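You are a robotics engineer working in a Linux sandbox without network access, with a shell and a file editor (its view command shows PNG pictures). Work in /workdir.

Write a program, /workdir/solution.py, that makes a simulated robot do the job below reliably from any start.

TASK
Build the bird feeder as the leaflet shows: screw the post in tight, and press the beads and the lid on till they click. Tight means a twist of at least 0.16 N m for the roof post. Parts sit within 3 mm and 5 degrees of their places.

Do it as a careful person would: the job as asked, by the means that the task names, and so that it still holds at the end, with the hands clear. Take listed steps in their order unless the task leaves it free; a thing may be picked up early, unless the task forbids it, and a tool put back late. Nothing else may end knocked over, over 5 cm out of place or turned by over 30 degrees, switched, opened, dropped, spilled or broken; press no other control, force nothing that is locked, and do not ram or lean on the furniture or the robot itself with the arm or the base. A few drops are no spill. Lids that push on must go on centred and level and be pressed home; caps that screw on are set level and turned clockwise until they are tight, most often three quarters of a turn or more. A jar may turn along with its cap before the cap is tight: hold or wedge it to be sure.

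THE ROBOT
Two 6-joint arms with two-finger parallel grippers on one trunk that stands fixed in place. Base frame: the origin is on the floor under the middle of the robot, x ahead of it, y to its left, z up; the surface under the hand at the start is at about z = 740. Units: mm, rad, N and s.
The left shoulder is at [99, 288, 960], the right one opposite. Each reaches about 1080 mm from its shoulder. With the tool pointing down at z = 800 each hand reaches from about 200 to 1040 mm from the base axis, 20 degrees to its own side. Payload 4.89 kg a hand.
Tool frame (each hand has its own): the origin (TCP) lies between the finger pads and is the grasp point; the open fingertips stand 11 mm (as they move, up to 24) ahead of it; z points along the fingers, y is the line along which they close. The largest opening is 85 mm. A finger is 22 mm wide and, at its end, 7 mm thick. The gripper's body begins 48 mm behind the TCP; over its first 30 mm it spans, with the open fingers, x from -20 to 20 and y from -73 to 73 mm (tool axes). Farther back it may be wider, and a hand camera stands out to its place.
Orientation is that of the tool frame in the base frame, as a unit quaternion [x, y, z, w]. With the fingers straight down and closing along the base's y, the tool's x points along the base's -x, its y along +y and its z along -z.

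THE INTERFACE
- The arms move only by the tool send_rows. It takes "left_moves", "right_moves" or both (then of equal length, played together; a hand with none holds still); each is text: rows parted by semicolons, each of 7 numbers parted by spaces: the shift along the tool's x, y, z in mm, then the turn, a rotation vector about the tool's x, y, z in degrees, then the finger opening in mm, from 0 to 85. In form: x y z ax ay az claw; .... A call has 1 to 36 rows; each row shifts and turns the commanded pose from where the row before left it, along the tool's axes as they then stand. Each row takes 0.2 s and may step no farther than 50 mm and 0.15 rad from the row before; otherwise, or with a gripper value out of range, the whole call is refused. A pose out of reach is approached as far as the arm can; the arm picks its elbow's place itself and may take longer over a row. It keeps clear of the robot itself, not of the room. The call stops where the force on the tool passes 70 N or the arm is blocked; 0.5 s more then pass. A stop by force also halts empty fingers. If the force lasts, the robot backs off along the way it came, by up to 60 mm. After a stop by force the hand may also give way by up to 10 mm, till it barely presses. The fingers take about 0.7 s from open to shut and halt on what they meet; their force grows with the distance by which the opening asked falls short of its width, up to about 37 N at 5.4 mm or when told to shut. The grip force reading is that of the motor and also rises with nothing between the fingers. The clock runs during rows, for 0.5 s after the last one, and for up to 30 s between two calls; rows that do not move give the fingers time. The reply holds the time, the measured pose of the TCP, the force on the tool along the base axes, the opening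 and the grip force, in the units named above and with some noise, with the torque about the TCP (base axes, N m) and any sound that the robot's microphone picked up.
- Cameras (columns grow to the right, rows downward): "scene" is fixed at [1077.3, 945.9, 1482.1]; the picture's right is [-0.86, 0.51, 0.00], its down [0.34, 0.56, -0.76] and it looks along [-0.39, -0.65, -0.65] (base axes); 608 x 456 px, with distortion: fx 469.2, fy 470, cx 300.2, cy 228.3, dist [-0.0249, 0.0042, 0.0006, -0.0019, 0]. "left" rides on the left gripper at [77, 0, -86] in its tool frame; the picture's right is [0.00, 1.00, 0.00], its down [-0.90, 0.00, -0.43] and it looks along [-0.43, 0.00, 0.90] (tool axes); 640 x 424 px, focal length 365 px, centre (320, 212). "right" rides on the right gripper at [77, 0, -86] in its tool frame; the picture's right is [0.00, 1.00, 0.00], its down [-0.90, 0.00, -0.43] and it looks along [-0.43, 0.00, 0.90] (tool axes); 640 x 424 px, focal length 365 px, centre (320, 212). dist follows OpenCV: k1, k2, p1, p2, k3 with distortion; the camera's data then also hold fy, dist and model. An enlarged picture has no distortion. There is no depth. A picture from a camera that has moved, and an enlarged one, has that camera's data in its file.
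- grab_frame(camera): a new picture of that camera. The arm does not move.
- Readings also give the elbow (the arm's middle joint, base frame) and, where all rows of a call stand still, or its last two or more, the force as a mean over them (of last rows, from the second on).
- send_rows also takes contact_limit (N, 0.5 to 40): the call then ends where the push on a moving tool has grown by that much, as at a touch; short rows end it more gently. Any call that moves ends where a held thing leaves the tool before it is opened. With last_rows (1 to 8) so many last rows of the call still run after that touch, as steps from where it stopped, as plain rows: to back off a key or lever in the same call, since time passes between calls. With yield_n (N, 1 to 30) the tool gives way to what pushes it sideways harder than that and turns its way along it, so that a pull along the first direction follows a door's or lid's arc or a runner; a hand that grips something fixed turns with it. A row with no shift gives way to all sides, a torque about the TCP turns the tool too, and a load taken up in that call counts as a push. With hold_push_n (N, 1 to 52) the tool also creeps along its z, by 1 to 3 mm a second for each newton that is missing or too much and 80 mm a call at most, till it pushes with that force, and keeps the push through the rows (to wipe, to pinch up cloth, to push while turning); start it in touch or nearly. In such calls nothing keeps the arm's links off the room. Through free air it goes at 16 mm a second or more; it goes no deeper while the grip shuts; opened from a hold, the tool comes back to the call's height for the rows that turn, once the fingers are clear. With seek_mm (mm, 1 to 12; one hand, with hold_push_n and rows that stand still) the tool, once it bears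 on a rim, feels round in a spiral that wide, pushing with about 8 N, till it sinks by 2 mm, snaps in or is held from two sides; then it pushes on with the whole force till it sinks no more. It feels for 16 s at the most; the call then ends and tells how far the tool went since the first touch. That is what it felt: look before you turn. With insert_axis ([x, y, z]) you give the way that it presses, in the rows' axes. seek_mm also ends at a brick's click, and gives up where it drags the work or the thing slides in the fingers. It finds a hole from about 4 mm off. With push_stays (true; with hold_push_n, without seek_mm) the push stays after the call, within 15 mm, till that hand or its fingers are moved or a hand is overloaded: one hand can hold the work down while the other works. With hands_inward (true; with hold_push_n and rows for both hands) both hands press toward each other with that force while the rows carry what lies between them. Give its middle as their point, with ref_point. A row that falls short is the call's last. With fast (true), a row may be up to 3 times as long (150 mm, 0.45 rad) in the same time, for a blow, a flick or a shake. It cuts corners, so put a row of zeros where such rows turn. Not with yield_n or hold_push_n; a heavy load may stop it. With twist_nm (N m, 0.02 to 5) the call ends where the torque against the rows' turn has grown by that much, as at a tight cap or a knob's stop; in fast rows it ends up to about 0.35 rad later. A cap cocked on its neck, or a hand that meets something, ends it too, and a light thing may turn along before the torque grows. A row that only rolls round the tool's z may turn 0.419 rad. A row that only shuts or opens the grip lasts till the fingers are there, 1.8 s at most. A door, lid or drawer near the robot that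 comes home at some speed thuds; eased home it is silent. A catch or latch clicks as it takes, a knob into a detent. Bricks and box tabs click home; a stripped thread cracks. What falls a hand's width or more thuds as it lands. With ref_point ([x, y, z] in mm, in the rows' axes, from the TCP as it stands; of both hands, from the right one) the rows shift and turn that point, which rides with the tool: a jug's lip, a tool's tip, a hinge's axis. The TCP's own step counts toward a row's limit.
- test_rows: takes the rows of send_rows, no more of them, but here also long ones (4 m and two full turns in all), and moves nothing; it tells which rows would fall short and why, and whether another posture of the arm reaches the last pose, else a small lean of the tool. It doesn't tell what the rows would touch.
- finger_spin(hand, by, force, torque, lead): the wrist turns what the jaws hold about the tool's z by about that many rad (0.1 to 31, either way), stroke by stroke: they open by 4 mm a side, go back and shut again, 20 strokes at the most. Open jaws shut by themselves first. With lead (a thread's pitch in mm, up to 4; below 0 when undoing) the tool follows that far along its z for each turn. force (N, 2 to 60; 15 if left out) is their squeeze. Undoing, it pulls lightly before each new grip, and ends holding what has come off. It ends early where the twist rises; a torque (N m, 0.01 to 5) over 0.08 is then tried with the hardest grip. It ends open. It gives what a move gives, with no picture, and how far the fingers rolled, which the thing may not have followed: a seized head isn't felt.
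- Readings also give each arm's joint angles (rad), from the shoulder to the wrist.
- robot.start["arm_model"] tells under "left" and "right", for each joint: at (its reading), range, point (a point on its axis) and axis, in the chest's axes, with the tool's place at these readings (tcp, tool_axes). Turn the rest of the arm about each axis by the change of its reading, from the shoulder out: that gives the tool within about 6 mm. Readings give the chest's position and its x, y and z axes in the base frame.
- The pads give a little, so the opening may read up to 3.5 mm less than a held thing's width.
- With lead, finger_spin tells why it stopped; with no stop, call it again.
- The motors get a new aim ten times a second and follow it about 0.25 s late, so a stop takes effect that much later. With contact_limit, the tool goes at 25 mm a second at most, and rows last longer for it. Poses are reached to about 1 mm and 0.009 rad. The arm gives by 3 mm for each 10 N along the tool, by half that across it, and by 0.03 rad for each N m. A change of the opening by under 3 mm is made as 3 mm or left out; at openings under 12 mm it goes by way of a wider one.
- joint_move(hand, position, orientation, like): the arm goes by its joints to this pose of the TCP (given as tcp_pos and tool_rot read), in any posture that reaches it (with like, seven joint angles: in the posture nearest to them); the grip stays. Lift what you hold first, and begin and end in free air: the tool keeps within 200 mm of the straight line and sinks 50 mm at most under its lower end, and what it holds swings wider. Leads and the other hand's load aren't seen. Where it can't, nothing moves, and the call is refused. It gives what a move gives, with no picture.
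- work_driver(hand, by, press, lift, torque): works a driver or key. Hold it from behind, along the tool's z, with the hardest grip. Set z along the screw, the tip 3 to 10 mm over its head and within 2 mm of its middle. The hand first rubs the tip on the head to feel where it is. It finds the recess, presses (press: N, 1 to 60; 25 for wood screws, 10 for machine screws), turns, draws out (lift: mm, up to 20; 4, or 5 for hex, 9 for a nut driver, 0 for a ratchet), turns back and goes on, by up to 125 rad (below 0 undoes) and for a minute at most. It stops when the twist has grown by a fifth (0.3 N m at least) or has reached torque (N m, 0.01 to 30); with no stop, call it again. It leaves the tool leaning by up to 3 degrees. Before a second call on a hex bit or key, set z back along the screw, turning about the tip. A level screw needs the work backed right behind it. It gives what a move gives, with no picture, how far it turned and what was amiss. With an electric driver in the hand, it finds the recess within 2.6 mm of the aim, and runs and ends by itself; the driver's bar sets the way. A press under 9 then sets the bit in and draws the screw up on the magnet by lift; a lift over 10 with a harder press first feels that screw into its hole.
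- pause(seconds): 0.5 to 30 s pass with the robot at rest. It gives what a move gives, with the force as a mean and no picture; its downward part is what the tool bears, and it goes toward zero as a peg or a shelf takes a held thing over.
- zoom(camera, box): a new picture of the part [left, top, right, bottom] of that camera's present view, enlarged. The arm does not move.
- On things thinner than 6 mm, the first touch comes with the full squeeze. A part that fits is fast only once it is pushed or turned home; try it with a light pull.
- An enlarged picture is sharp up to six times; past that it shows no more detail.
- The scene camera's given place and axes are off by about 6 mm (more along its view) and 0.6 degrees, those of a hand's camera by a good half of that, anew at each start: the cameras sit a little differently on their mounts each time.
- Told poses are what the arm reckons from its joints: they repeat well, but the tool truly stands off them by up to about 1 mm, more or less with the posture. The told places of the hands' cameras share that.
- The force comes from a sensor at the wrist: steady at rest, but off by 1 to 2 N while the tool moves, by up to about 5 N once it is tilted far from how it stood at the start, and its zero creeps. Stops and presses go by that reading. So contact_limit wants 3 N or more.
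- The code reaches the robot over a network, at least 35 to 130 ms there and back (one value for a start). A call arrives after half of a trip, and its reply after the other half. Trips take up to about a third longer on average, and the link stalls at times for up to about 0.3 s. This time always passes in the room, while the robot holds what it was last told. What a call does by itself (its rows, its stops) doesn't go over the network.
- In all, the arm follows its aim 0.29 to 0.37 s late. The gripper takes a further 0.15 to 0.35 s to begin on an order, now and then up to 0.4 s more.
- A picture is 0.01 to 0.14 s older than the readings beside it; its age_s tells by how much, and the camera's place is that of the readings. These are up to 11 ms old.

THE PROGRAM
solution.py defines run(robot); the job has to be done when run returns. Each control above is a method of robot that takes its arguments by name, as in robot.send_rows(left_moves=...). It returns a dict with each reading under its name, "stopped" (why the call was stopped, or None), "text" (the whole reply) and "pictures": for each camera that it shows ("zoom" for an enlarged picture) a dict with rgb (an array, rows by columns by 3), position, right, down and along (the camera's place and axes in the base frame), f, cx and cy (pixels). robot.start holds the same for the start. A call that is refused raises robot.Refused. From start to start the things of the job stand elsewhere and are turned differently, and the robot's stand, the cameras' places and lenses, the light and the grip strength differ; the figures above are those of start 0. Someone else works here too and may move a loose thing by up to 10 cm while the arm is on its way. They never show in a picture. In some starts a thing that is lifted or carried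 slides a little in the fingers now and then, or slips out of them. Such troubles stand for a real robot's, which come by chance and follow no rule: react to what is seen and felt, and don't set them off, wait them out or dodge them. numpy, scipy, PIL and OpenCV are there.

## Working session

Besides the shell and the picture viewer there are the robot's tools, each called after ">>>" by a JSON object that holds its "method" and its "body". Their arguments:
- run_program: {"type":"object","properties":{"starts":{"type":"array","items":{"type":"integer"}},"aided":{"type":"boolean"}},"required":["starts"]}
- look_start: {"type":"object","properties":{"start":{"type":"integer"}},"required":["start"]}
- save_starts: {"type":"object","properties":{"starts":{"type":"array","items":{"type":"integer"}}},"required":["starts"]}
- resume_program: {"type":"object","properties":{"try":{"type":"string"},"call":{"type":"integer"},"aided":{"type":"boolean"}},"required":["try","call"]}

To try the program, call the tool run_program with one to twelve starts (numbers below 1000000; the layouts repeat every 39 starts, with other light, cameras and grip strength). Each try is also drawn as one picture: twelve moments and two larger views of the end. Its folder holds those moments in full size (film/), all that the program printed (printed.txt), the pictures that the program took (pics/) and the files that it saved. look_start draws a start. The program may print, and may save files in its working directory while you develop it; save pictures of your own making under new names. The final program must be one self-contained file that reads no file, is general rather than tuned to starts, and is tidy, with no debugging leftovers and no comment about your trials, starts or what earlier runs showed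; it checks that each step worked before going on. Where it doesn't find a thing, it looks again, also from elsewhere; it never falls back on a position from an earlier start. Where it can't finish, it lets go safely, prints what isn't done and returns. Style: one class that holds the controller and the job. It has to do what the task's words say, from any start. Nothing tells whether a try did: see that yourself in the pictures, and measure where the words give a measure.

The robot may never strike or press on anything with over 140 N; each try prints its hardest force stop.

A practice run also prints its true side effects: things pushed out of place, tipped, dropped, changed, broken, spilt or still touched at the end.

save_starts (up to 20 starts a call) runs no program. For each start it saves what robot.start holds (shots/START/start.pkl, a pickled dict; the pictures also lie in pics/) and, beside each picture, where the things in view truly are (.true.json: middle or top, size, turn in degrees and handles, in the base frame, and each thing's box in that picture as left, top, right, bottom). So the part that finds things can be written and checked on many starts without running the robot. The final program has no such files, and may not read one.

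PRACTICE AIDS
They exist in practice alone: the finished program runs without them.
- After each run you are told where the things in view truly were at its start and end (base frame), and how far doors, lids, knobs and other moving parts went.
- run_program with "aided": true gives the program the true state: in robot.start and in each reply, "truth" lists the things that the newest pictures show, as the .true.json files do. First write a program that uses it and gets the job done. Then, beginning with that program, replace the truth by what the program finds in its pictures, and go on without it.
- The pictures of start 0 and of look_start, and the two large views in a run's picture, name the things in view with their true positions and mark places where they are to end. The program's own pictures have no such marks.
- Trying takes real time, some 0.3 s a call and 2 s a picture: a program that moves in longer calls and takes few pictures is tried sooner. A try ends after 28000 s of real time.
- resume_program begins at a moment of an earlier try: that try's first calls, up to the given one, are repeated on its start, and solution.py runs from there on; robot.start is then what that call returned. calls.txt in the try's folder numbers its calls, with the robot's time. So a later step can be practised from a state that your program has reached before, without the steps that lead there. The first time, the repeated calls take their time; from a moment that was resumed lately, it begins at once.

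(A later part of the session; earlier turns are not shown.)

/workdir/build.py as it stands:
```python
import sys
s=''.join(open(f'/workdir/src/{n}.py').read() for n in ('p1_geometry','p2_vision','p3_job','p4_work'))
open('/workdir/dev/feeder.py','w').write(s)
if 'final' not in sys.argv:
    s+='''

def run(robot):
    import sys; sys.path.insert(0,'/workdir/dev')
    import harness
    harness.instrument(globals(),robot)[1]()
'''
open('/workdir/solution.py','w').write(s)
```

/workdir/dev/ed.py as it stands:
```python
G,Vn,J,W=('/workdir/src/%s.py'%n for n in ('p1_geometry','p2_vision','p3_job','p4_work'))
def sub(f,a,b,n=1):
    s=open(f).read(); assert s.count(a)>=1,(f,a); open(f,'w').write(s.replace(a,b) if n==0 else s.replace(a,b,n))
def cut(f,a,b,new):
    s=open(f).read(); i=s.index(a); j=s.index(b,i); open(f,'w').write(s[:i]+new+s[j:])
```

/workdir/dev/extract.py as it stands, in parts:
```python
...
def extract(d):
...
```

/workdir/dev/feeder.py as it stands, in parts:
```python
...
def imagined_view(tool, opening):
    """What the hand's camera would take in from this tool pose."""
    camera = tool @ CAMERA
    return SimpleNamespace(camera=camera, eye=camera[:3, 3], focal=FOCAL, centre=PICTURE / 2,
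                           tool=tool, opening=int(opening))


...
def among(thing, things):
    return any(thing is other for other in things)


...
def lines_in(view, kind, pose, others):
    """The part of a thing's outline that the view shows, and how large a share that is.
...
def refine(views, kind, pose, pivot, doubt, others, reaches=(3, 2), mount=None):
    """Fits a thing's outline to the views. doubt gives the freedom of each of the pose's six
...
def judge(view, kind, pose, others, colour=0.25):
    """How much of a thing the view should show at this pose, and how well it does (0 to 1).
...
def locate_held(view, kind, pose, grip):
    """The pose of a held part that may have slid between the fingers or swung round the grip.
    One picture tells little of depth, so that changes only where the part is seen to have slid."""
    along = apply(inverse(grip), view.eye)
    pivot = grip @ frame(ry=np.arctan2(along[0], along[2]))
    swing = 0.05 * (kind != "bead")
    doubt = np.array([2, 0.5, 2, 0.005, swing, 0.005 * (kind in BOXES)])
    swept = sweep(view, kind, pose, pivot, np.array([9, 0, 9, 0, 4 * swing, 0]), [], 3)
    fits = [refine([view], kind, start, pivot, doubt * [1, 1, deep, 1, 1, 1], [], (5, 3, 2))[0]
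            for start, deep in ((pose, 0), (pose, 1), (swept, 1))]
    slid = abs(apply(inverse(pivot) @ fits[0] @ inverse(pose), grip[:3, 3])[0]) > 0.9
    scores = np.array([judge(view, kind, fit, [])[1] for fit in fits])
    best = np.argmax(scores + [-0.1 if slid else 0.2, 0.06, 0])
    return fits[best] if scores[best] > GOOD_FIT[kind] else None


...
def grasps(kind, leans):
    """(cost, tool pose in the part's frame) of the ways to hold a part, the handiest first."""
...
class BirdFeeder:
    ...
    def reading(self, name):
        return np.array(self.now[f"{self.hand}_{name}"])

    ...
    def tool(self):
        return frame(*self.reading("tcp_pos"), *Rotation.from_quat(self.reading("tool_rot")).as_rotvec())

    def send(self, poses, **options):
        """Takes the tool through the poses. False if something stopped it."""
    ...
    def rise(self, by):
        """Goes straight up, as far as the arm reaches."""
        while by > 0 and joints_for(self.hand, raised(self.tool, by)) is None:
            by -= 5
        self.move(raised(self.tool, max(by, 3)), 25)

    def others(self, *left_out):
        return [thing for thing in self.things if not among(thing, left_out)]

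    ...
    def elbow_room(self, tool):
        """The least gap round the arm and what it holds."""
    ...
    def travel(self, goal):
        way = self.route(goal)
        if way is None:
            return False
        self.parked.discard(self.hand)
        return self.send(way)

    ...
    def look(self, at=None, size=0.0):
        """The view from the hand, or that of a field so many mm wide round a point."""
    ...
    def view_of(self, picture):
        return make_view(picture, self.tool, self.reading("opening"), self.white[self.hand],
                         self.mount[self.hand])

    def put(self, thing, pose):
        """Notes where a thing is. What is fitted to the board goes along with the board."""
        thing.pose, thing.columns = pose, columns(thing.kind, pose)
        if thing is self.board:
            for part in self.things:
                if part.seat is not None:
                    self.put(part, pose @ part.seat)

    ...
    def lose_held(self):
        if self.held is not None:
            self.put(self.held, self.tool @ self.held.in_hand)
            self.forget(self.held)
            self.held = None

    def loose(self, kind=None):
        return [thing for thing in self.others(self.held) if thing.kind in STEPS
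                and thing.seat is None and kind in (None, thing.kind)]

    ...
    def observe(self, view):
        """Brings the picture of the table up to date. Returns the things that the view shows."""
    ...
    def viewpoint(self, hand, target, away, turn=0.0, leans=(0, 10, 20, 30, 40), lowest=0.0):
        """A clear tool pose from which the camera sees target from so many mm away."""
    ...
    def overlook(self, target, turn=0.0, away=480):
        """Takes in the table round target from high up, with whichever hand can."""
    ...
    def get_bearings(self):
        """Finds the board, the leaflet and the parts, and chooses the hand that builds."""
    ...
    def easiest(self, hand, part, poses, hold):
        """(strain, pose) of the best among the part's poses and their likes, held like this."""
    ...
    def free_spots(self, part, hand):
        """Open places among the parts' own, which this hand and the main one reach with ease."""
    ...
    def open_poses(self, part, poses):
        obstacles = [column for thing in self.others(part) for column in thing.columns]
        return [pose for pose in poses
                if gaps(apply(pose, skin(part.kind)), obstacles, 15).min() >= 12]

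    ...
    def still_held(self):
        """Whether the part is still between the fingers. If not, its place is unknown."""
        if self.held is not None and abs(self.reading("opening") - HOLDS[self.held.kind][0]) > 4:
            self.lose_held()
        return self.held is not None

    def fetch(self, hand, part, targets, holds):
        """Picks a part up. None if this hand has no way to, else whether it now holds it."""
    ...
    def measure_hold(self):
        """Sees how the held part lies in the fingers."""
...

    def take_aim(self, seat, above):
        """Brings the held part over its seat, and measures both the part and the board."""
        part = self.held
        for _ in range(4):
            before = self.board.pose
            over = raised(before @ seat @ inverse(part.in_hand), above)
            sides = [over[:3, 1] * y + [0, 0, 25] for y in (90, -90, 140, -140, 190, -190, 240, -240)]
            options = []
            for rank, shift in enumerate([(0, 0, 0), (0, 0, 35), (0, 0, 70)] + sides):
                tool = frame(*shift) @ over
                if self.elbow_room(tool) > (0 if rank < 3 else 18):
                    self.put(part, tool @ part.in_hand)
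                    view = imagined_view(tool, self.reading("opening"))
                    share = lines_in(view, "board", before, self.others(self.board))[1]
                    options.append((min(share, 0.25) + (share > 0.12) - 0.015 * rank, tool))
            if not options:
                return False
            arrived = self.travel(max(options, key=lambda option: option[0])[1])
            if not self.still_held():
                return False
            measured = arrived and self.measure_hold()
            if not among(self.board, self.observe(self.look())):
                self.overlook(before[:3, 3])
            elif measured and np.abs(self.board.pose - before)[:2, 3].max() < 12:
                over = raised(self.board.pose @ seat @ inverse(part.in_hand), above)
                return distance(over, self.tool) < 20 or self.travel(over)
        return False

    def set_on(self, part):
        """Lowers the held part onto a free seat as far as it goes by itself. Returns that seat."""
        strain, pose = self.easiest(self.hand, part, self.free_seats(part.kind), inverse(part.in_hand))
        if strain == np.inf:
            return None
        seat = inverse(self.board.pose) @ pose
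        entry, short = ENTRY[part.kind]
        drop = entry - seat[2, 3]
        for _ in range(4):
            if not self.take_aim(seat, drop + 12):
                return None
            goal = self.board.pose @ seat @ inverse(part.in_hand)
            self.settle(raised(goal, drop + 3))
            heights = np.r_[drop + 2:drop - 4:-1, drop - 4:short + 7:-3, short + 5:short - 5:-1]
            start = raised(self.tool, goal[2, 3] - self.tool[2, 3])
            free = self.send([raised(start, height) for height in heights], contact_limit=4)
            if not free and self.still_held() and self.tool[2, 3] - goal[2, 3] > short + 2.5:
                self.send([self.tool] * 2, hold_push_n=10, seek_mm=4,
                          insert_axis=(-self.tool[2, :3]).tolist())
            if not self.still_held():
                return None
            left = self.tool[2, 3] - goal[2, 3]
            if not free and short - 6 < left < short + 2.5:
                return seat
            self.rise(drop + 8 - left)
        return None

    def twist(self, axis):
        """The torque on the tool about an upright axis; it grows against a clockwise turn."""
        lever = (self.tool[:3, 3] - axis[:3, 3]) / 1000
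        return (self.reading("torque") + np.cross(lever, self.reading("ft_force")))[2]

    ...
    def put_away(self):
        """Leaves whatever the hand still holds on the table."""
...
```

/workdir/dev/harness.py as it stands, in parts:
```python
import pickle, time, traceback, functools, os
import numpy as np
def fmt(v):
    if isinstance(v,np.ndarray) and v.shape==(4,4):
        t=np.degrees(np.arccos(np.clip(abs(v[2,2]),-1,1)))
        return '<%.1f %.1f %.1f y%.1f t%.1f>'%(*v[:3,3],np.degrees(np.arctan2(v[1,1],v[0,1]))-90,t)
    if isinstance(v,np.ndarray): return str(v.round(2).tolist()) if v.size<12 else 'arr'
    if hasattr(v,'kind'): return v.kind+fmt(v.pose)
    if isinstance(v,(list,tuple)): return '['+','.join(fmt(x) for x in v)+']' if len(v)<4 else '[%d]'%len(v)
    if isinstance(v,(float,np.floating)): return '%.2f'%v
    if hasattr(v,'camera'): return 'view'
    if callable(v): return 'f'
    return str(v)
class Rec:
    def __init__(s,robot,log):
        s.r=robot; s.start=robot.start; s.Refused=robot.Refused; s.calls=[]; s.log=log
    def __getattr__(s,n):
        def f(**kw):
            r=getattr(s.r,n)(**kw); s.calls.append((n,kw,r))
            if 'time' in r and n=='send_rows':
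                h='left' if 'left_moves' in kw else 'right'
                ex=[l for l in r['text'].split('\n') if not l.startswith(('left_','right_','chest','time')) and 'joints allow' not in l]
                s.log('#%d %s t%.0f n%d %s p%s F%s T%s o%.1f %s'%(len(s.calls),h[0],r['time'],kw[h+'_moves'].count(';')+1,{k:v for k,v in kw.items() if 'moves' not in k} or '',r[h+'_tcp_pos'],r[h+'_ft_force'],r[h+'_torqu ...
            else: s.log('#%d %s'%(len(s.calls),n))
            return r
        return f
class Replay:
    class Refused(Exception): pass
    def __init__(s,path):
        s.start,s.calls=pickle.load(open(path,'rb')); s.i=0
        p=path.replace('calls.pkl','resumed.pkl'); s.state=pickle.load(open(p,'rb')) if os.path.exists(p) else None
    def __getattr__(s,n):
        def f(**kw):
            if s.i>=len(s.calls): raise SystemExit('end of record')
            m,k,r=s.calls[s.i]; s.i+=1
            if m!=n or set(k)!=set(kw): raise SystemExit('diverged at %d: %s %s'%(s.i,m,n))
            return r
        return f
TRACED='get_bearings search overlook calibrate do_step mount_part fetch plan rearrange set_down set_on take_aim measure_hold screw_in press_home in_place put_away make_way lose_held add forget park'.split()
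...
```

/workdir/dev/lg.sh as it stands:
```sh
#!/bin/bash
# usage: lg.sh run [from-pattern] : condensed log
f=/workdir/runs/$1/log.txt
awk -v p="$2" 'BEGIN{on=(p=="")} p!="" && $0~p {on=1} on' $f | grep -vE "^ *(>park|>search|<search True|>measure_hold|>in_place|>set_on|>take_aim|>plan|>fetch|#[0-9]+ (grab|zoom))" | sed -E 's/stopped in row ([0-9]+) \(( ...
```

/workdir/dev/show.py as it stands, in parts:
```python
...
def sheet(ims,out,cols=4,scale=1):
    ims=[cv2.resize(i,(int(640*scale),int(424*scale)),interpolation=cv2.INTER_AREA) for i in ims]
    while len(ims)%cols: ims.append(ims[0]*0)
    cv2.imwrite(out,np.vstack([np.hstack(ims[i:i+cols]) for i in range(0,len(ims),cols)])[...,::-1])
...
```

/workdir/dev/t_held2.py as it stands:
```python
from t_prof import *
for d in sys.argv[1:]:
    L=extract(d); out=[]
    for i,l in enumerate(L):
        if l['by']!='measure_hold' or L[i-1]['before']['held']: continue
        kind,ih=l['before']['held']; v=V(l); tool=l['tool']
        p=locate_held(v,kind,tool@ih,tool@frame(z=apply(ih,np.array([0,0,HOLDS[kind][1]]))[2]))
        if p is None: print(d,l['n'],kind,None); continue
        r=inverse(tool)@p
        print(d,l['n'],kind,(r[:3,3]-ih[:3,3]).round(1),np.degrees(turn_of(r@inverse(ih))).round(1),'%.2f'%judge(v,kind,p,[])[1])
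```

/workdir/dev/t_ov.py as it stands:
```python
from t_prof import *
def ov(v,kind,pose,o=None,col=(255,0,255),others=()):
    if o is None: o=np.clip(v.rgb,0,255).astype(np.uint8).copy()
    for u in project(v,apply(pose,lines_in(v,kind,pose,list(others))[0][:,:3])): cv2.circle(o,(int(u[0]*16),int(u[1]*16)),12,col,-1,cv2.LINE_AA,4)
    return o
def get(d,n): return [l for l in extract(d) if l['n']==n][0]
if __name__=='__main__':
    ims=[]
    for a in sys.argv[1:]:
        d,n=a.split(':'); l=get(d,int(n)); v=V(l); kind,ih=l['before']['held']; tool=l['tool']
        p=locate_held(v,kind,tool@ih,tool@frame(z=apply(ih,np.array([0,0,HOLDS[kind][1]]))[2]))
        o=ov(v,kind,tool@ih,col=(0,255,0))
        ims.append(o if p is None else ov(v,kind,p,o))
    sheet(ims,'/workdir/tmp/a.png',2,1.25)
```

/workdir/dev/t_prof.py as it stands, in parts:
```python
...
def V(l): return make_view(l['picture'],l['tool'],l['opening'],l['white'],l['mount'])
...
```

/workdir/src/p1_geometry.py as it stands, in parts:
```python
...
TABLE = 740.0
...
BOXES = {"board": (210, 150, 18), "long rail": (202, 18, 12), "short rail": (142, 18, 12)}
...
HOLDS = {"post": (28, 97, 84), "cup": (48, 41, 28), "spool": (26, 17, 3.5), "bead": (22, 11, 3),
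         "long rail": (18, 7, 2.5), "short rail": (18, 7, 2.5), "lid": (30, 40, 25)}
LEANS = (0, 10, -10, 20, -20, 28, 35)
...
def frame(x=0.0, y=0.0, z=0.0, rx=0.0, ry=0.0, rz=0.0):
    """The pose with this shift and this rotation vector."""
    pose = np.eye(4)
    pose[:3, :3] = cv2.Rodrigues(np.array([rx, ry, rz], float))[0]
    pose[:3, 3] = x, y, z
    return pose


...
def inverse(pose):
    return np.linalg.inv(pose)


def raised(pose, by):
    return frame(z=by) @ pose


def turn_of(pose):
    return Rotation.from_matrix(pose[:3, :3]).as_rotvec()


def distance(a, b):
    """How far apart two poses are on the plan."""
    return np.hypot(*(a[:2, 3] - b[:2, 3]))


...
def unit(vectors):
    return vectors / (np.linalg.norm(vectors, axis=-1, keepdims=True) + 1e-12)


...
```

View /workdir/tmp/a.png

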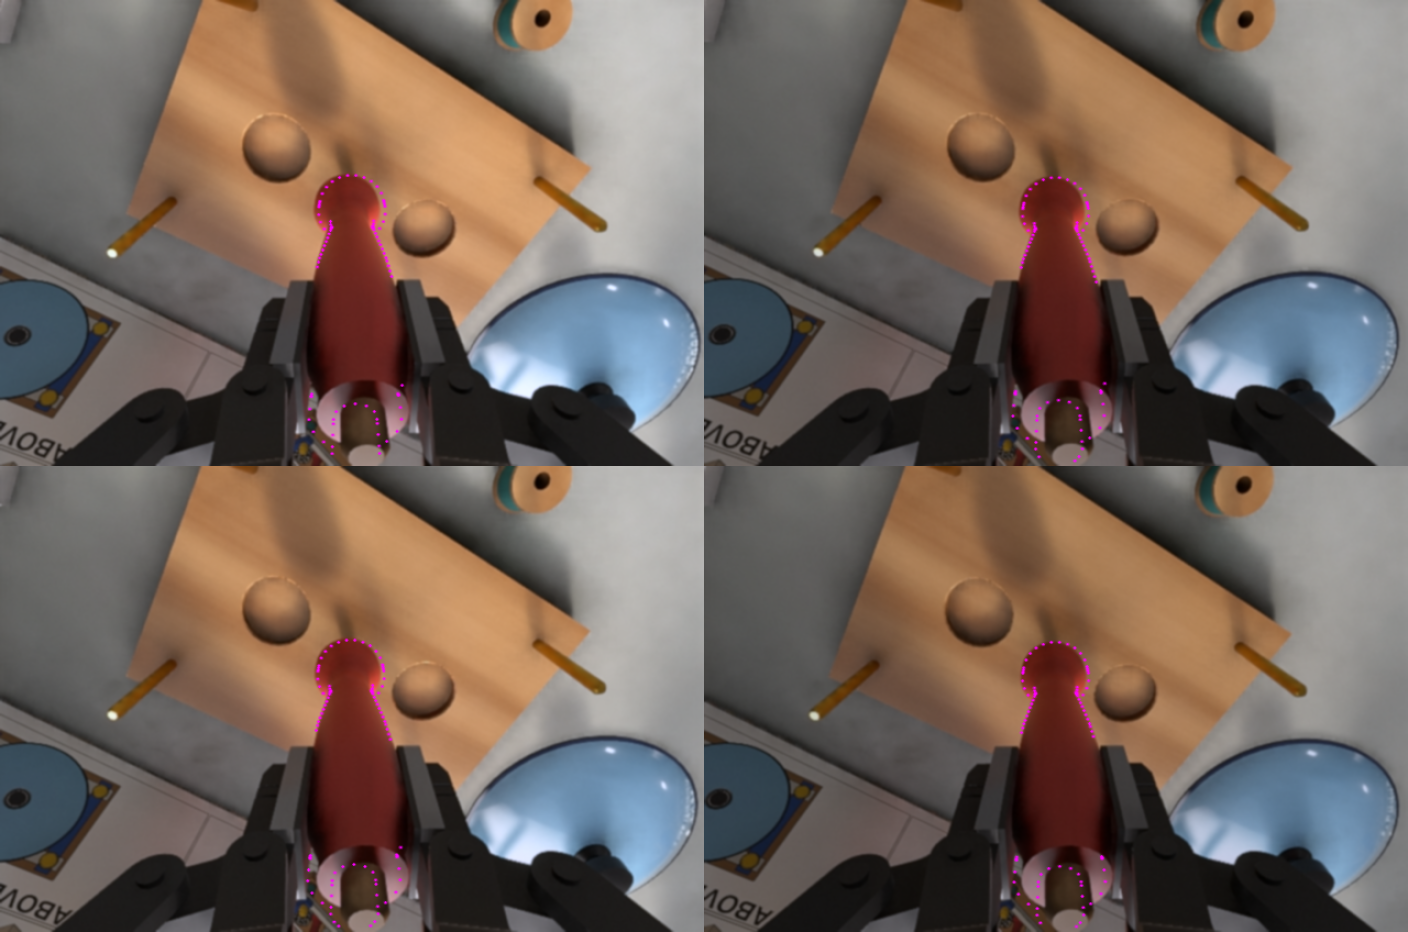

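```bash
cd /workdir/runs && for s in 1 3 4 5 6 7 9 10; do grep "<calibrate" 021_start$s/log.txt | cut -c1-130; grep "<measure_hold True" 021_start$s/log.txt | awk '{print $3,$4,$5,$6,$7}' | sed -E 's/ rot.*//; s/(long|short) rail/rail/; s/ d\[/ /; s/[],]//g' | awk '{printf "%s %s %s|",substr($1,1,2),$2,$3} END{print ""}'; done; W=150 ../dev/lg.sh 021_start9 | sed -n '/>calibrate/,/<calibrate/p'
```

```text
 <calibrate True [-0.44, -1.94, -6.0, 0.01, 0.15, 0.28, -0.04]board<684.0 144.4 740.0 y45.5 t0.0> (7.1s)
po -0.1 -0.41|cu 0.3 0.26|cu -1.18 -0.54|sp -1.66 0.12|sp -0.2 0.01|sp 0.1 -0.54|sp 0.16 -0.21|ra -0.07 0.04|ra -0.02 -0.05|ra 0.33 0.14|ra 0.27 0.14|be 0.36 0.02|be -0.04 0.03|be 0.24 0.06|be 0.1 -0.1|li 0.62 0.1|
 <calibrate True [1.35, -0.82, -0.19, 0.16, 0.09, 0.28, -0.03]board<752.5 215.7 740.0 y45.0 t0.0> (7.6s)
po 0.46 -0.31|po 0.49 0.24|po -0.15 -0.18|cu -0.1 0.17|cu -0.16 -0.74|sp 0.06 -0.02|sp 0.1 -0.1|sp 1.62 -0.09|sp -2.76 -0.42|ra 0.27 -0.05|ra 0.28 -0.01|ra 0.26 -0.54|ra 0.64 -0.28|be 0.36 -0.32|be 0.18 -0.04|be 0.05 -0.47|be 0.01 -0.1|li -0.34 0.01|li -0.16 -0.05|li -0.09 -0.07|li -0.05 0.06|li 0.02 0.0|li 0.14 0.07|
 <calibrate True [0.62, 1.98, 2.03, -0.24, -0.21, 0.05, 0.01]board<722.6 134.6 740.0 y-237.8 t0.0> (6.2s)
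po -0.07 0.39|po -0.2 0.12|cu 0.41 -0.05|cu 0.44 0.5|sp -0.09 0.02|sp -0.26 0.38|sp -0.43 0.31|sp -0.19 0.56|ra 0.14 -0.09|ra -0.45 -0.33|ra 0.32 0.18|ra -0.09 0.27|be -0.04 0.18|be 0.34 0.14|be -0.52 0.55|be 0.11 0.2|li 0.36 0.02|
 <calibrate True [-0.76, -0.74, 0.95, -0.56, -0.24, 0.11, 0.21]board<695.7 212.4 740.0 y47.1 t0.0> (6.3s)
po -1.31 -0.03|po -0.01 -0.26|cu -0.28 -0.14|cu 1.37 0.63|sp -0.18 0.17|sp -0.42 0.17|sp 0.32 0.74|sp -0.13 0.45|ra 0.48 -0.66|ra -0.35 -0.6|ra -0.19 0.6|ra -0.14 0.37|be 0.18 0.33|be -0.1 0.33|be -0.31 0.27|be 0.01 0.08|li -0.19 0.08|
 <calibrate True [1.06, -1.6, 0.38, -0.22, -0.02, 0.17, 0.09]board<718.3 180.1 740.0 y44.9 t0.0> (6.4s)
po -1.29 0.25|po 0.17 -0.05|cu 0.32 -0.1|cu 1.12 0.31|sp -0.35 0.4|sp -0.09 0.52|sp 0.48 0.27|sp -0.21 0.1|ra -0.15 -0.62|ra -0.12 -0.15|ra -0.4 0.29|ra -0.2 0.36|be -0.02 0.3|be -0.18 -0.08|be -0.16 0.16|be -0.0 0.0|li -0.57 0.24|
 <calibrate True [-3.63, -0.36, 2.13, 0.41, -0.07, 0.03, 0.09]board<666.1 147.9 740.0 y-205.7 t0.0> (5.6s)
po -0.92 -0.59|cu 0.43 -0.62|cu 0.54 0.02|sp 1.76 -0.34|sp -0.06 -0.31|sp 0.15 -0.5|sp 1.7 -0.28|ra -0.05 -0.44|ra 0.25 -0.14|ra 0.86 -0.64|ra 0.66 -0.26|be 0.44 -0.16|be 0.83 -0.21|be 0.26 -0.23|be 0.28 -0.16|li 0.04 -0.25|
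 <calibrate True [-1.35, 0.41, 6.8, 0.28, 0.22, 0.29, 0.17]board<718.7 154.3 740.0 y51.7 t0.0> (5.7s)
po 0.48 -0.33|cu -3.41 0.35|cu -0.33 -0.1|cu 0.39 -0.1|sp 1.4 0.54|sp -0.21 0.26|sp 0.3 -0.19|sp 0.09 -0.2|ra -0.03 0.07|ra -0.13 -0.03|ra 0.06 0.03|ra 0.75 0.32|be 0.29 0.23|be 0.06 0.34|be 1.18 0.01|be -0.15 -0.13|li 0.27 -0.11|
 <calibrate True [2.37, 0.39, -3.08, -0.07, -0.51, 0.19, 0.1]board<653.9 178.8 740.0 y49.4 t0.0> (7.1s)
po 0.53 0.32|po -0.49 0.49|cu -0.15 0.67|cu -0.19 -0.15|sp 0.09 0.49|sp 0.12 0.2|sp 0.06 0.08|sp -0.13 0.24|ra -0.11 0.19|ra 0.05 0.09|ra 0.41 0.08|ra -0.13 0.21|be -0.11 -0.01|be -0.31 0.19|be 0.22 0.08|be -0.14 0.04|li -0.7 0.31|
 >calibrate board<719.6 156.1 740.0 y52.2 t0.0>
  #16 l t49 n14  p[683.2, 169.3, 971.8] F[0.1, 0.1, 0.4] T0.0 o85.2 
  #18 l t56 n22  p[712.9, 148.4, 850.4] F[-0.1, 0.0, -0.1] T0.0 o85.2 
  #20 l t59 n13  p[705.9, 248.8, 922.4] F[-0.2, -0.7, -0.1] T0.03 o85.2 
  >forget long rail<571.3 -63.4 740.0 y-47.3 t0.0>
  #22 l t65 n17  p[749.9, 145.2, 835.5] F[0.1, -0.5, 0.6] T-0.01 o85.2 
  #24 l t70 n17  p[643.9, 93.3, 922.3] F[0.2, 0.4, 0.1] T-0.04 o85.2 
  #26 l t74 n13  p[717.6, 160.8, 850.4] F[-0.3, -0.4, -0.3] T0.01 o85.2 
 <calibrate True [-1.35, 0.41, 6.8, 0.28, 0.22, 0.29, 0.17]board<718.7 154.3 740.0 y51.7 t0.0>
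```

```bash
cd /workdir/runs && for s in 1 3 4 5 6 7 9 10; do awk '/>fetch/{k=$3} /<fetch True/{printf "%s %s|", substr(k,1,3), o} /^ *#/{o=$NF; if(o!~/^o/) o="?"}' 021_start$s/log.txt; echo; done; cd ../dev;  python3 - <<'E'
from t_ov import *
ims=[]
for d in ('021_start9','021_start1','021_start7','021_start5'):
    l=[l for l in extract(d) if l['by']=='measure_hold' and l['before']['held'][0]=='post'][-1]
    v=V(l); kind,ih=l['before']['held']; tool=l['tool']
    p=refine([v],kind,tool@ih,tool,[2,1,2,.03,.05,0],[],(12,8,5,3,2))[0]
    r=inverse(tool)@p
    print(judge(v,kind,p,[]),l['opening'],(r[:3,3]-ih[:3,3]).round(1),np.degrees(turn_of(r@inverse(ih))).round(1))
    o=ov(v,kind,p); ims.append(cv2.resize(o[130:424,100:544],None,fx=2,fy=2))
sheet(ims,'/workdir/tmp/a.png',2,1.1)
E
```

```text
pos o27.2|cup o47.2|cup o47.2|spo o24.1|spo o25.6|spo o26.0|spo o26.0|lon o17.9|lon o17.9|sho o17.9|sho o17.9|bea o21.6|bea o21.6|bea o22.0|bea o21.6|lid o29.6|
pos o26.4|pos o26.4|pos o26.7|cup o47.3|cup o47.3|spo o24.1|spo o25.2|spo o24.4|spo o24.4|lon o18.0|lon o18.0|sho o18.0|sho o18.0|bea o22.0|bea o22.0|bea o21.5|bea o21.2|lid o29.6|lid o29.6|
pos o26.5|pos o26.9|cup o47.2|cup o47.2|spo o25.6|spo o23.9|spo o23.9|spo o25.6|lon o18.1|lon o18.1|sho o18.1|sho o18.1|bea o21.6|bea o21.6|bea o21.6|bea o21.6|lid o29.2|
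pos o26.4|pos o26.8|cup o47.2|cup o47.2|spo o25.6|spo o24.0|spo o25.6|spo o26.0|lon o18.0|lon o18.0|sho o18.0|sho o18.0|bea o21.2|bea o21.6|bea o22.0|bea o21.2|lid o29.6|
pos o26.4|pos o26.8|cup o47.6|cup o47.6|spo o25.6|spo o26.0|spo o25.2|spo o25.6|lon o18.0|lon o18.0|sho o18.0|sho o18.0|bea o21.6|bea o21.6|bea o21.6|bea o21.6|lid o29.6|
pos o26.9|cup o46.7|cup o47.6|spo o24.4|spo o25.3|spo o25.5|spo o24.4|lon o17.9|lon o17.9|sho o17.9|sho o17.9|bea o21.6|bea o21.6|bea o21.2|bea o21.6|lid o29.7|
pos o26.0|pos o26.0|pos o26.0|pos o26.0|pos o26.0|pos o26.0|pos o25.6|cup o46.8|cup o47.6|spo o24.0|spo o26.0|spo o24.0|spo o25.2|lon o18.0|lon o18.0|sho o18.0|sho o18.0|bea o21.6|bea o21.2|bea o21.6|bea o21.6|lid o29.6|
pos o26.8|pos o26.8|cup o46.8|cup o46.8|spo o26.0|spo o24.0|spo o26.0|spo o25.6|lon o18.0|lon o18.0|sho o18.0|sho o18.0|bea o21.6|bea o22.0|bea o21.6|bea o21.6|lid o29.6|
(np.float64(0.7058823529411765), np.float64(0.6670178053393194)) 25.6 [-0.3 -1.7  0.5] [ 1.4 -0.3  0. ]
(np.float64(0.7983193277310925), np.float64(0.7109968844951366)) 27.2 [-0.4 -0.8  0.6] [0.4 0.1 0. ]
(np.float64(0.7692307692307693), np.float64(0.6393668459601042)) 26.9 [-1.2 -0.8  0.7] [ 0.2 -0.7  0. ]
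(np.float64(0.775), np.float64(0.6939805512505454)) 26.8 [-0.1 -0.2 -0.2] [-0.1 -0.1 -0. ]
```

View /workdir/tmp/a.png

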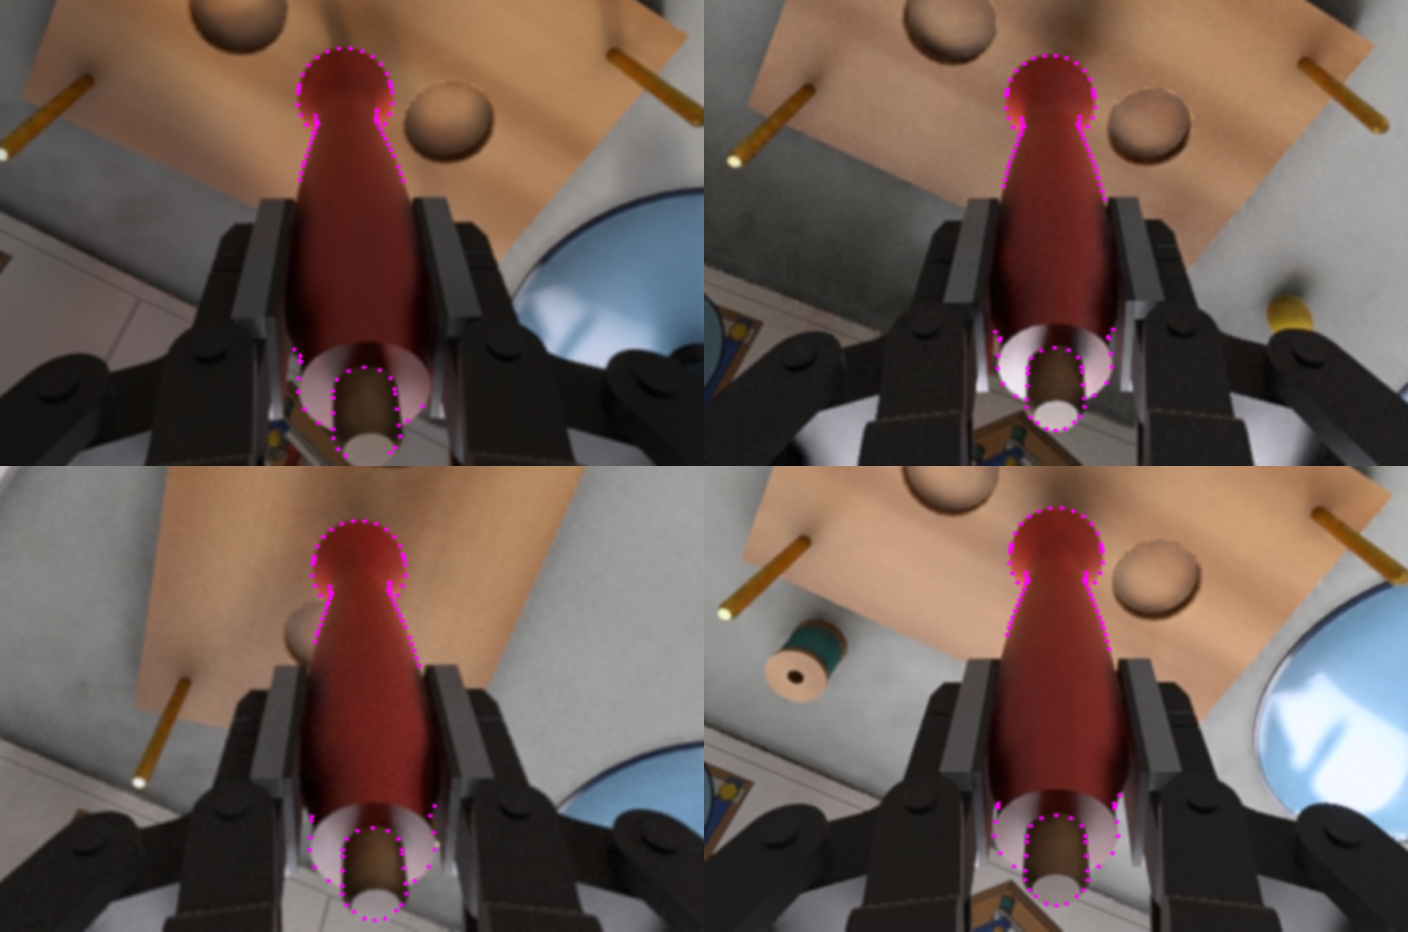

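```bash
cd /workdir/dev && python3 - <<'E'
from ed import *
sub(Vn,'''    doubt = np.array([2, 0.5, 2, 0.005, swing, 0.005 * (kind in BOXES)])
''','''    tilt, reaches = (0.03, (10, 6, 3, 2)) if kind == "post" else (0.005, (5, 3, 2))
    doubt = np.array([2, 0.5, 2, tilt, swing, tilt])
''')
sub(Vn,"[], (5, 3, 2))[0]\n            for start, deep","[], reaches)[0]\n            for start, deep")
cut(W,"            heights = np.r_[drop + 2","    def twist(",'''            heights = np.r_[drop + 2:drop - 4:-1, drop - 4:short + 7:-3, short + 5:short - 7:-1]
            for force in (4, 10, None):
                left = self.tool[2, 3] - goal[2, 3]
                if force is None:
                    self.send([self.tool] * 2, hold_push_n=10, seek_mm=4,
                              insert_axis=(-self.tool[2, :3]).tolist())
                elif self.send([raised(self.tool, height - left) for height in heights
                                if height < left], contact_limit=force):
                    break
                if not self.still_held():
                    return None
                if -5 < self.tool[2, 3] - goal[2, 3] - short < 2.5:
                    return seat
            self.rise(drop + 8 + goal[2, 3] - self.tool[2, 3])
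        return None

''')
cut(W,"    def take_aim(","    def set_on(",'''    def lookout(self, over):
        """The tool pose at or near this one that shows most of the board past the held part."""
        part, options = self.held, []
        for back, side, up in sorted(product((0, 120, 240), (0, 90, -90, 160, -160, 230, -230),
                                             (0, 35, 70)), key=np.linalg.norm):
            tool = frame(*over[:3, 1] * side + np.cross([0, 0, back], over[:3, 1])) @ raised(over, up)
            cost = np.linalg.norm([back, side, up]) / 2000
            if options and max(options)[0] > 1.25 - cost:
                break
            if self.elbow_room(tool) > (18 if back or side else 0):
                self.put(part, tool @ part.in_hand)
                view = imagined_view(tool, self.reading("opening"))
                share = lines_in(view, "board", self.board.pose, self.others(self.board))[1]
                options.append((min(share, 0.25) + (share > 0.12) - cost, len(options), tool))
        return max(options)[2] if options else None

    def take_aim(self, seat, above):
        """Brings the held part over its seat, and measures both the part and the board."""
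        part = self.held
        for _ in range(4):
            before = self.board.pose
            tool = self.lookout(raised(before @ seat @ inverse(part.in_hand), above))
            if tool is None:
                return False
            arrived = self.travel(tool)
            if not self.still_held():
                return False
            measured = arrived and self.measure_hold()
            if not among(self.board, self.observe(self.look())):
                self.overlook(before[:3, 3])
            elif measured and np.abs(self.board.pose - before)[:2, 3].max() < 12:
                over = raised(self.board.pose @ seat @ inverse(part.in_hand), above)
                return distance(over, self.tool) < 20 or self.travel(over)
        return False

''')
open('hook.py','w').write('''
import pickle
def build(self):
    rng=np.random.default_rng(int(robot.start['left_tcp_pos'][0]*10))
    self.get_bearings(); out=[]
    for kind in ('spool','bead','cup'):
      for part in self.loose(kind):
        if not among(part,self.things): continue
        h=rng.choice([20,55,92,92]) if kind!='cup' else rng.choice([30,92])
        spots=self.free_spots(part,self.main)
        spots=[s for s in spots if np.linalg.norm(s-part.pose[:2,3])>110] or spots
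        T=self.open_poses(part,[frame(*s,TABLE) for s in spots])
        if not self.fetch(self.main,part,lambda:T,grasps(kind,LEANS)): continue
        pose=self.easiest(self.hand,part,T,inverse(part.in_hand))[1]
        goal=raised(pose@inverse(part.in_hand),h)
        d=unit((goal[:3,3]-self.tool[:3,3])*[1,1,0])
        if not self.travel(frame(*-d*100)@goal): 
            self.put_away(); continue
        v=rng.choice([20,40])
        way=[frame(*d*v*k)@self.tool for k in range(1,int(160/v)+1)]
        rows=[]; w=HOLDS[kind][0]
        for k,(a,b) in enumerate(zip([self.tool]+way,way)):
            st=inverse(a)@b; rows.append(' '.join('%.3f'%x for x in (*st[:3,3],0,0,0,w+20 if (k+1)*v>=100-2*v else 0)))
        self.now.update(robot.send_rows(**{self.hand+'_moves':';'.join(rows)}))
        self.opening[self.hand]=w+20; self.lose_held(); self.rise(50)
        log('DROPPED',kind,'h',h,'v',v*5,'aim',goal[:2,3].round(),'dir',d.round(2))
        for away in (400,220):
            tool=self.viewpoint(self.hand,np.r_[goal[:2,3],TABLE],away)
            if tool is None or not self.travel(tool): continue
            r=robot.grab_frame(camera=self.hand); view=self.view_of(r['pictures'][self.hand])
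            tr=r['truth']; tr=tr[self.hand] if isinstance(tr,dict) else tr
            near=[t for t in tr if kind in str(t.get('name',t))]
            if away==400: log('TRUTH',near)
            out.append((len(robot.calls),kind,tr))
        self.observe(view)
    pickle.dump(out,open('truths.pkl','wb'))
D.build=build
''')
E
cd .. && python3 build.py && cd dev && python3 t_held2.py 021_start9 021_start3 | grep -E "post|lid" && cat ../shots/0/pics/*left*.true.json | head -c 900
```

```text
021_start9 34 post [-0.1 -3.1  0.3] [ 2.  -0.3  0. ] 0.67
021_start9 59 post [-0.8 -2.7  0. ] [ 1.8 -0.5 -0. ] 0.66
021_start9 87 post [-0.3 -2.6  0.2] [ 1.9 -0.4  0. ] 0.65
021_start9 112 post [-0.1 -2.3 -0. ] [ 1.7 -0.1  0.1] 0.67
021_start9 137 post [ 0.2 -2.3  0.3] [ 1.6 -0.1 -0. ] 0.65
021_start9 162 post [-0.6 -2.4  0.2] [ 1.8 -0.5  0.1] 0.65
021_start9 190 post [-0.2 -1.6  0.2] [ 1.3 -0.3 -0.1] 0.66
021_start9 500 lid [ 0.3 -0.1  0.4] [ 0.  -0.2 -0. ] 0.65
021_start3 32 post [ 0.6 -0.9  2.6] [ 0.  -1.2 -0.4] 0.81
021_start3 46 post [0.5 0.6 1.8] [-0.2 -0.3  0.4] 0.67
021_start3 62 post [-0.2 -0.2  0.5] [-0.  -0.5  0. ] 0.65
021_start3 359 lid [-0.3 -0.   1.6] [ 0.  -0.2 -0. ] 0.67
021_start3 393 lid [ 0.1  0.1 -0.1] [-0.1  0.3  0. ] 0.72
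{"time_s": 0.0, "things": [{"name": "feeder board", "centre": [702.0, 127.0, 780.0], "size": [210.0, 150.0, 80.0], "yaw": -167.0, "tilt": 0, "foot_top_z": [740.0, 820.0], "box": [0, 120, 150, 339]}, {"name": "seed cup", "centre": [770.0, 387.0, 763.0], "size": [48.0, 48.0, 46.0], "yaw": -22.0, "tilt": 0, "foot_top_z": [740.0, 786.0], "box": [254, 262, 297, 314]}, {"name": "seed cup", "centre": [821.0, 440.0, 763.0], "size": [48.0, 48.0, 46.0], "yaw": -36.0, "tilt": 0, "foot_top_z": [740.0, 786.0], "box": [302, 296, 343, 347]}, {"name": "thread spool", "centre": [641.0, 292.0, 754.0], "size": [26.0, 26.0, 28.0], "yaw": -41.0, "tilt": 0, "foot_top_z": [740.0, 768.0], "box": [164, 163, 198, 196]}, {"name": "thread spool", "centre": [516.0, 215.0, 754.0], "size": [26.0, 26.0, 28.0], "yaw": 68.0, "tilt": 0, "foot_top_z": [740.0, 768.0], "box": [49, 33, 98, 66]}, {"name": "thread spool", "cent
```

>>> {"method": "run_program", "body": {"starts": [2,7,12,15], "aided": true}}

```text
start 2: the program ran to its end; ended at 324 s after 143 calls; force stops 0; side effects: none; picture: runs/022_start2/film.png
truly, at the start (base frame, mm): feeder board middle [657.0, 93.0, 780.0], turned -52.0 degrees; seed cup middle [723.0, 384.0, 763.0], turned 130.0 degrees; seed cup middle [889.0, 561.0, 763.0], turned 123.0 degrees; thread spool middle [718.0, 215.0, 754.0], turned 52.0 degrees; thread spool middle [563.0, 308.0, 754.0], turned -107.0 degrees; thread spool middle [453.0, 147.0, 754.0], turned 29.0 degrees; thread spool middle [565.0, -118.0, 754.0], turned -138.0 degrees; long rail middle [582.0, -4.0, 746.0], turned -46.0 degrees; long rail middle [500.0, 21.0, 746.0], turned 138.0 degrees; short rail middle [465.0, -60.0, 746.0], turned -6.0 degrees; short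 rail middle [581.0, -200.0, 746.0], turned -46.0 degrees; roof post middle [667.0, 258.0, 807.0], turned -111.0 degrees; wooden bead middle [802.0, 218.0, 751.0], turned 168.0 degrees; wooden bead middle [764.0, 298.0, 751.0], turned 54.0 degrees; wooden bead middle [373.0, 91.0, 751.0], turned -139.0 degrees; wooden bead middle [310.0, 2.0, 751.0], turned 110.0 degrees
truly, at the end (base frame, mm): feeder board middle [657.0, 91.0, 780.0], turned -51.0 degrees; seed cup middle [784.0, 192.0, 761.0], turned 65.0 degrees; seed cup middle [883.0, 488.0, 763.0], turned -109.0 degrees; thread spool middle [822.0, 445.0, 754.0], turned 172.0 degrees; thread spool middle [767.0, 444.0, 754.0], turned -98.0 degrees; thread spool middle [774.0, 416.0, 754.0], turned -168.0 degrees; thread spool middle [565.0, 254.0, 754.0], turned -158.0 degrees; long rail middle [582.0, -4.0, 746.0], turned -46.0 degrees; long rail middle [500.0, 21.0, 746.0], turned 138.0 degrees; short rail middle [465.0, -60.0, 746.0], turned -6.0 degrees; short rail middle [581.0, -200.0, 746.0], turned -46.0 degrees; roof post middle [667.0, 258.0, 807.0], turned -111.0 degrees; wooden bead middle [607.0, 225.0, 751.0], turned 133.0 degrees; wooden bead middle [476.0, 183.0, 751.0], turned -107.0 degrees; wooden bead middle [377.0, 34.0, 751.0], turned 153.0 degrees; pot lid middle [980.0, 370.0, 764.0], turned 95.0 degrees

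start 7: the program ran to its end; ended at 306 s after 135 calls; force stops 1, the hardest at 70 N; side effects: none; picture: runs/022_start7/film.png
truly, at the start (base frame, mm): feeder board middle [666.0, 148.0, 780.0], turned -26.0 degrees; seed cup middle [689.0, 385.0, 763.0], turned -154.0 degrees; seed cup middle [895.0, 518.0, 763.0], turned 88.0 degrees; thread spool middle [515.0, 84.0, 754.0], turned -118.0 degrees; thread spool middle [313.0, -1.0, 754.0], turned -106.0 degrees; thread spool middle [452.0, 12.0, 754.0], turned -38.0 degrees; thread spool middle [428.0, 79.0, 754.0], turned 72.0 degrees; long rail middle [651.0, -39.0, 746.0], turned -52.0 degrees; long rail middle [614.0, -86.0, 746.0], turned -47.0 degrees; short rail middle [522.0, -118.0, 746.0], turned 135.0 degrees; short rail middle [400.0, -77.0, 746.0], turned -63.0 degrees; roof post middle [581.0, 310.0, 807.0], turned -164.0 degrees; wooden bead middle [759.0, 344.0, 751.0], turned 109.0 degrees; wooden bead middle [470.0, 198.0, 751.0], turned 84.0 degrees; wooden bead middle [402.0, 129.0, 751.0], turned 53.0 degrees; wooden bead middle [475.0, 125.0, 751.0], turned 48.0 degrees
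truly, at the end (base frame, mm): feeder board middle [666.0, 148.0, 780.0], turned -26.0 degrees; seed cup middle [696.0, 407.0, 761.0], turned 158.0 degrees; seed cup middle [473.0, 111.0, 761.0], turned 23.0 degrees; thread spool middle [536.0, 2.0, 754.0], turned -149.0 degrees; thread spool middle [789.0, 445.0, 754.0], turned 6.0 degrees; thread spool middle [688.0, 218.0, 772.0], turned 9.0 degrees; thread spool middle [445.0, 25.0, 754.0], turned 83.0 degrees; long rail middle [651.0, -39.0, 746.0], turned -52.0 degrees; long rail middle [614.0, -86.0, 746.0], turned -47.0 degrees; short rail middle [522.0, -118.0, 746.0], turned 135.0 degrees; short rail middle [400.0, -77.0, 746.0], turned -63.0 degrees; roof post middle [581.0, 310.0, 807.0], turned -164.0 degrees; wooden bead middle [839.0, 420.0, 751.0], turned 102.0 degrees; wooden bead middle [720.0, 334.0, 751.0], turned 66.0 degrees; wooden bead middle [687.0, 352.0, 751.0], turned -95.0 degrees; pot lid middle [896.0, 292.0, 764.0], turned -138.0 degrees

start 12: the program ran to its end; ended at 330 s after 147 calls; force stops 0; side effects: none; picture: runs/022_start12/film.png
truly, at the start (base frame, mm): feeder board middle [682.0, 145.0, 780.0], turned -135.0 degrees; seed cup middle [738.0, 318.0, 763.0], turned 60.0 degrees; seed cup middle [681.0, 429.0, 763.0], turned -10.0 degrees; thread spool middle [610.0, -92.0, 754.0], turned 39.0 degrees; thread spool middle [588.0, 268.0, 754.0], turned -77.0 degrees; thread spool middle [383.0, 136.0, 754.0], turned -178.0 degrees; thread spool middle [517.0, 101.0, 754.0], turned -49.0 degrees; long rail middle [724.0, -1.0, 746.0], turned 58.0 degrees; long rail middle [519.0, 32.0, 746.0], turned -45.0 degrees; short rail middle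 [534.0, -94.0, 746.0], turned -50.0 degrees; short rail middle [482.0, -173.0, 746.0], turned -45.0 degrees; roof post middle [872.0, 133.0, 754.0], turned -57.0 degrees; wooden bead middle [631.0, 307.0, 751.0], turned -124.0 degrees; wooden bead middle [767.0, 498.0, 751.0], turned -112.0 degrees; wooden bead middle [558.0, 182.0, 751.0], turned -134.0 degrees; wooden bead middle [457.0, -30.0, 751.0], turned -149.0 degrees
truly, at the end (base frame, mm): feeder board middle [682.0, 145.0, 780.0], turned -135.0 degrees; seed cup middle [710.0, 308.0, 761.0], turned 85.0 degrees; seed cup middle [620.0, 353.0, 763.0], turned 11.0 degrees; thread spool middle [536.0, 90.0, 754.0], turned 52.0 degrees; thread spool middle [523.0, 199.0, 754.0], turned -79.0 degrees; thread spool middle [521.0, 243.0, 754.0], turned -131.0 degrees; thread spool middle [448.0, 41.0, 754.0], turned -114.0 degrees; long rail middle [724.0, -1.0, 746.0], turned 58.0 degrees; long rail middle [519.0, 32.0, 746.0], turned -46.0 degrees; short rail middle [534.0, -94.0, 746.0], turned -50.0 degrees; short rail middle [482.0, -173.0, 746.0], turned -45.0 degrees; roof post middle [872.0, 133.0, 754.0], turned -57.0 degrees; wooden bead middle [709.0, 398.0, 751.0], turned -127.0 degrees; wooden bead middle [648.0, 325.0, 751.0], turned -114.0 degrees; wooden bead middle [736.0, 431.0, 751.0], turned -13.0 degrees; wooden bead middle [571.0, 221.0, 751.0], turned -118.0 degrees

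start 15: the program ran to its end; ended at 323 s after 147 calls; force stops 0; side effects: none; picture: runs/022_start15/film.png
truly, at the start (base frame, mm): feeder board middle [788.0, 256.0, 780.0], turned -34.0 degrees; seed cup middle [885.0, 511.0, 763.0], turned 119.0 degrees; seed cup middle [956.0, 599.0, 763.0], turned 132.0 degrees; thread spool middle [638.0, 166.0, 754.0], turned -104.0 degrees; thread spool middle [529.0, -2.0, 754.0], turned -180.0 degrees; thread spool middle [547.0, -76.0, 754.0], turned -51.0 degrees; thread spool middle [392.0, 53.0, 754.0], turned 154.0 degrees; long rail middle [631.0, 78.0, 746.0], turned -46.0 degrees; long rail middle [704.0, -49.0, 746.0], turned -45.0 degrees; short rail middle [563.0, 84.0, 746.0], turned 130.0 degrees; short rail middle [634.0, -56.0, 746.0], turned -51.0 degrees; roof post middle [739.0, 434.0, 807.0], turned 130.0 degrees; wooden bead middle [824.0, 426.0, 751.0], turned 131.0 degrees; wooden bead middle [683.0, 140.0, 751.0], turned -72.0 degrees; wooden bead middle [436.0, 25.0, 751.0], turned -172.0 degrees; wooden bead middle [423.0, 122.0, 751.0], turned -13.0 degrees
truly, at the end (base frame, mm): feeder board middle [732.0, 284.0, 780.0], turned -33.0 degrees; seed cup middle [918.0, 540.0, 761.0], turned 172.0 degrees; thread spool middle [668.0, 123.0, 754.0], turned -81.0 degrees; thread spool middle [745.0, 70.0, 754.0], turned -142.0 degrees; thread spool middle [700.0, 47.0, 752.0], turned -81.0 degrees; thread spool middle [672.0, 73.0, 752.0], turned 69.0 degrees; long rail middle [631.0, 77.0, 746.0], turned -46.0 degrees; long rail middle [704.0, -49.0, 746.0], turned -45.0 degrees; short rail middle [563.0, 84.0, 746.0], turned 130.0 degrees; short rail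 middle [635.0, -57.0, 746.0], turned -51.0 degrees; roof post middle [739.0, 434.0, 807.0], turned 130.0 degrees; wooden bead middle [585.0, 10.0, 751.0], turned -138.0 degrees; wooden bead middle [510.0, -25.0, 751.0], turned -178.0 degrees; pot lid middle [991.0, 370.0, 764.0], turned -141.0 degrees; tube plug middle [1118.0, 595.0, 747.0], turned -135.0 degrees; drip tube middle [1058.0, 684.0, 743.0]
```

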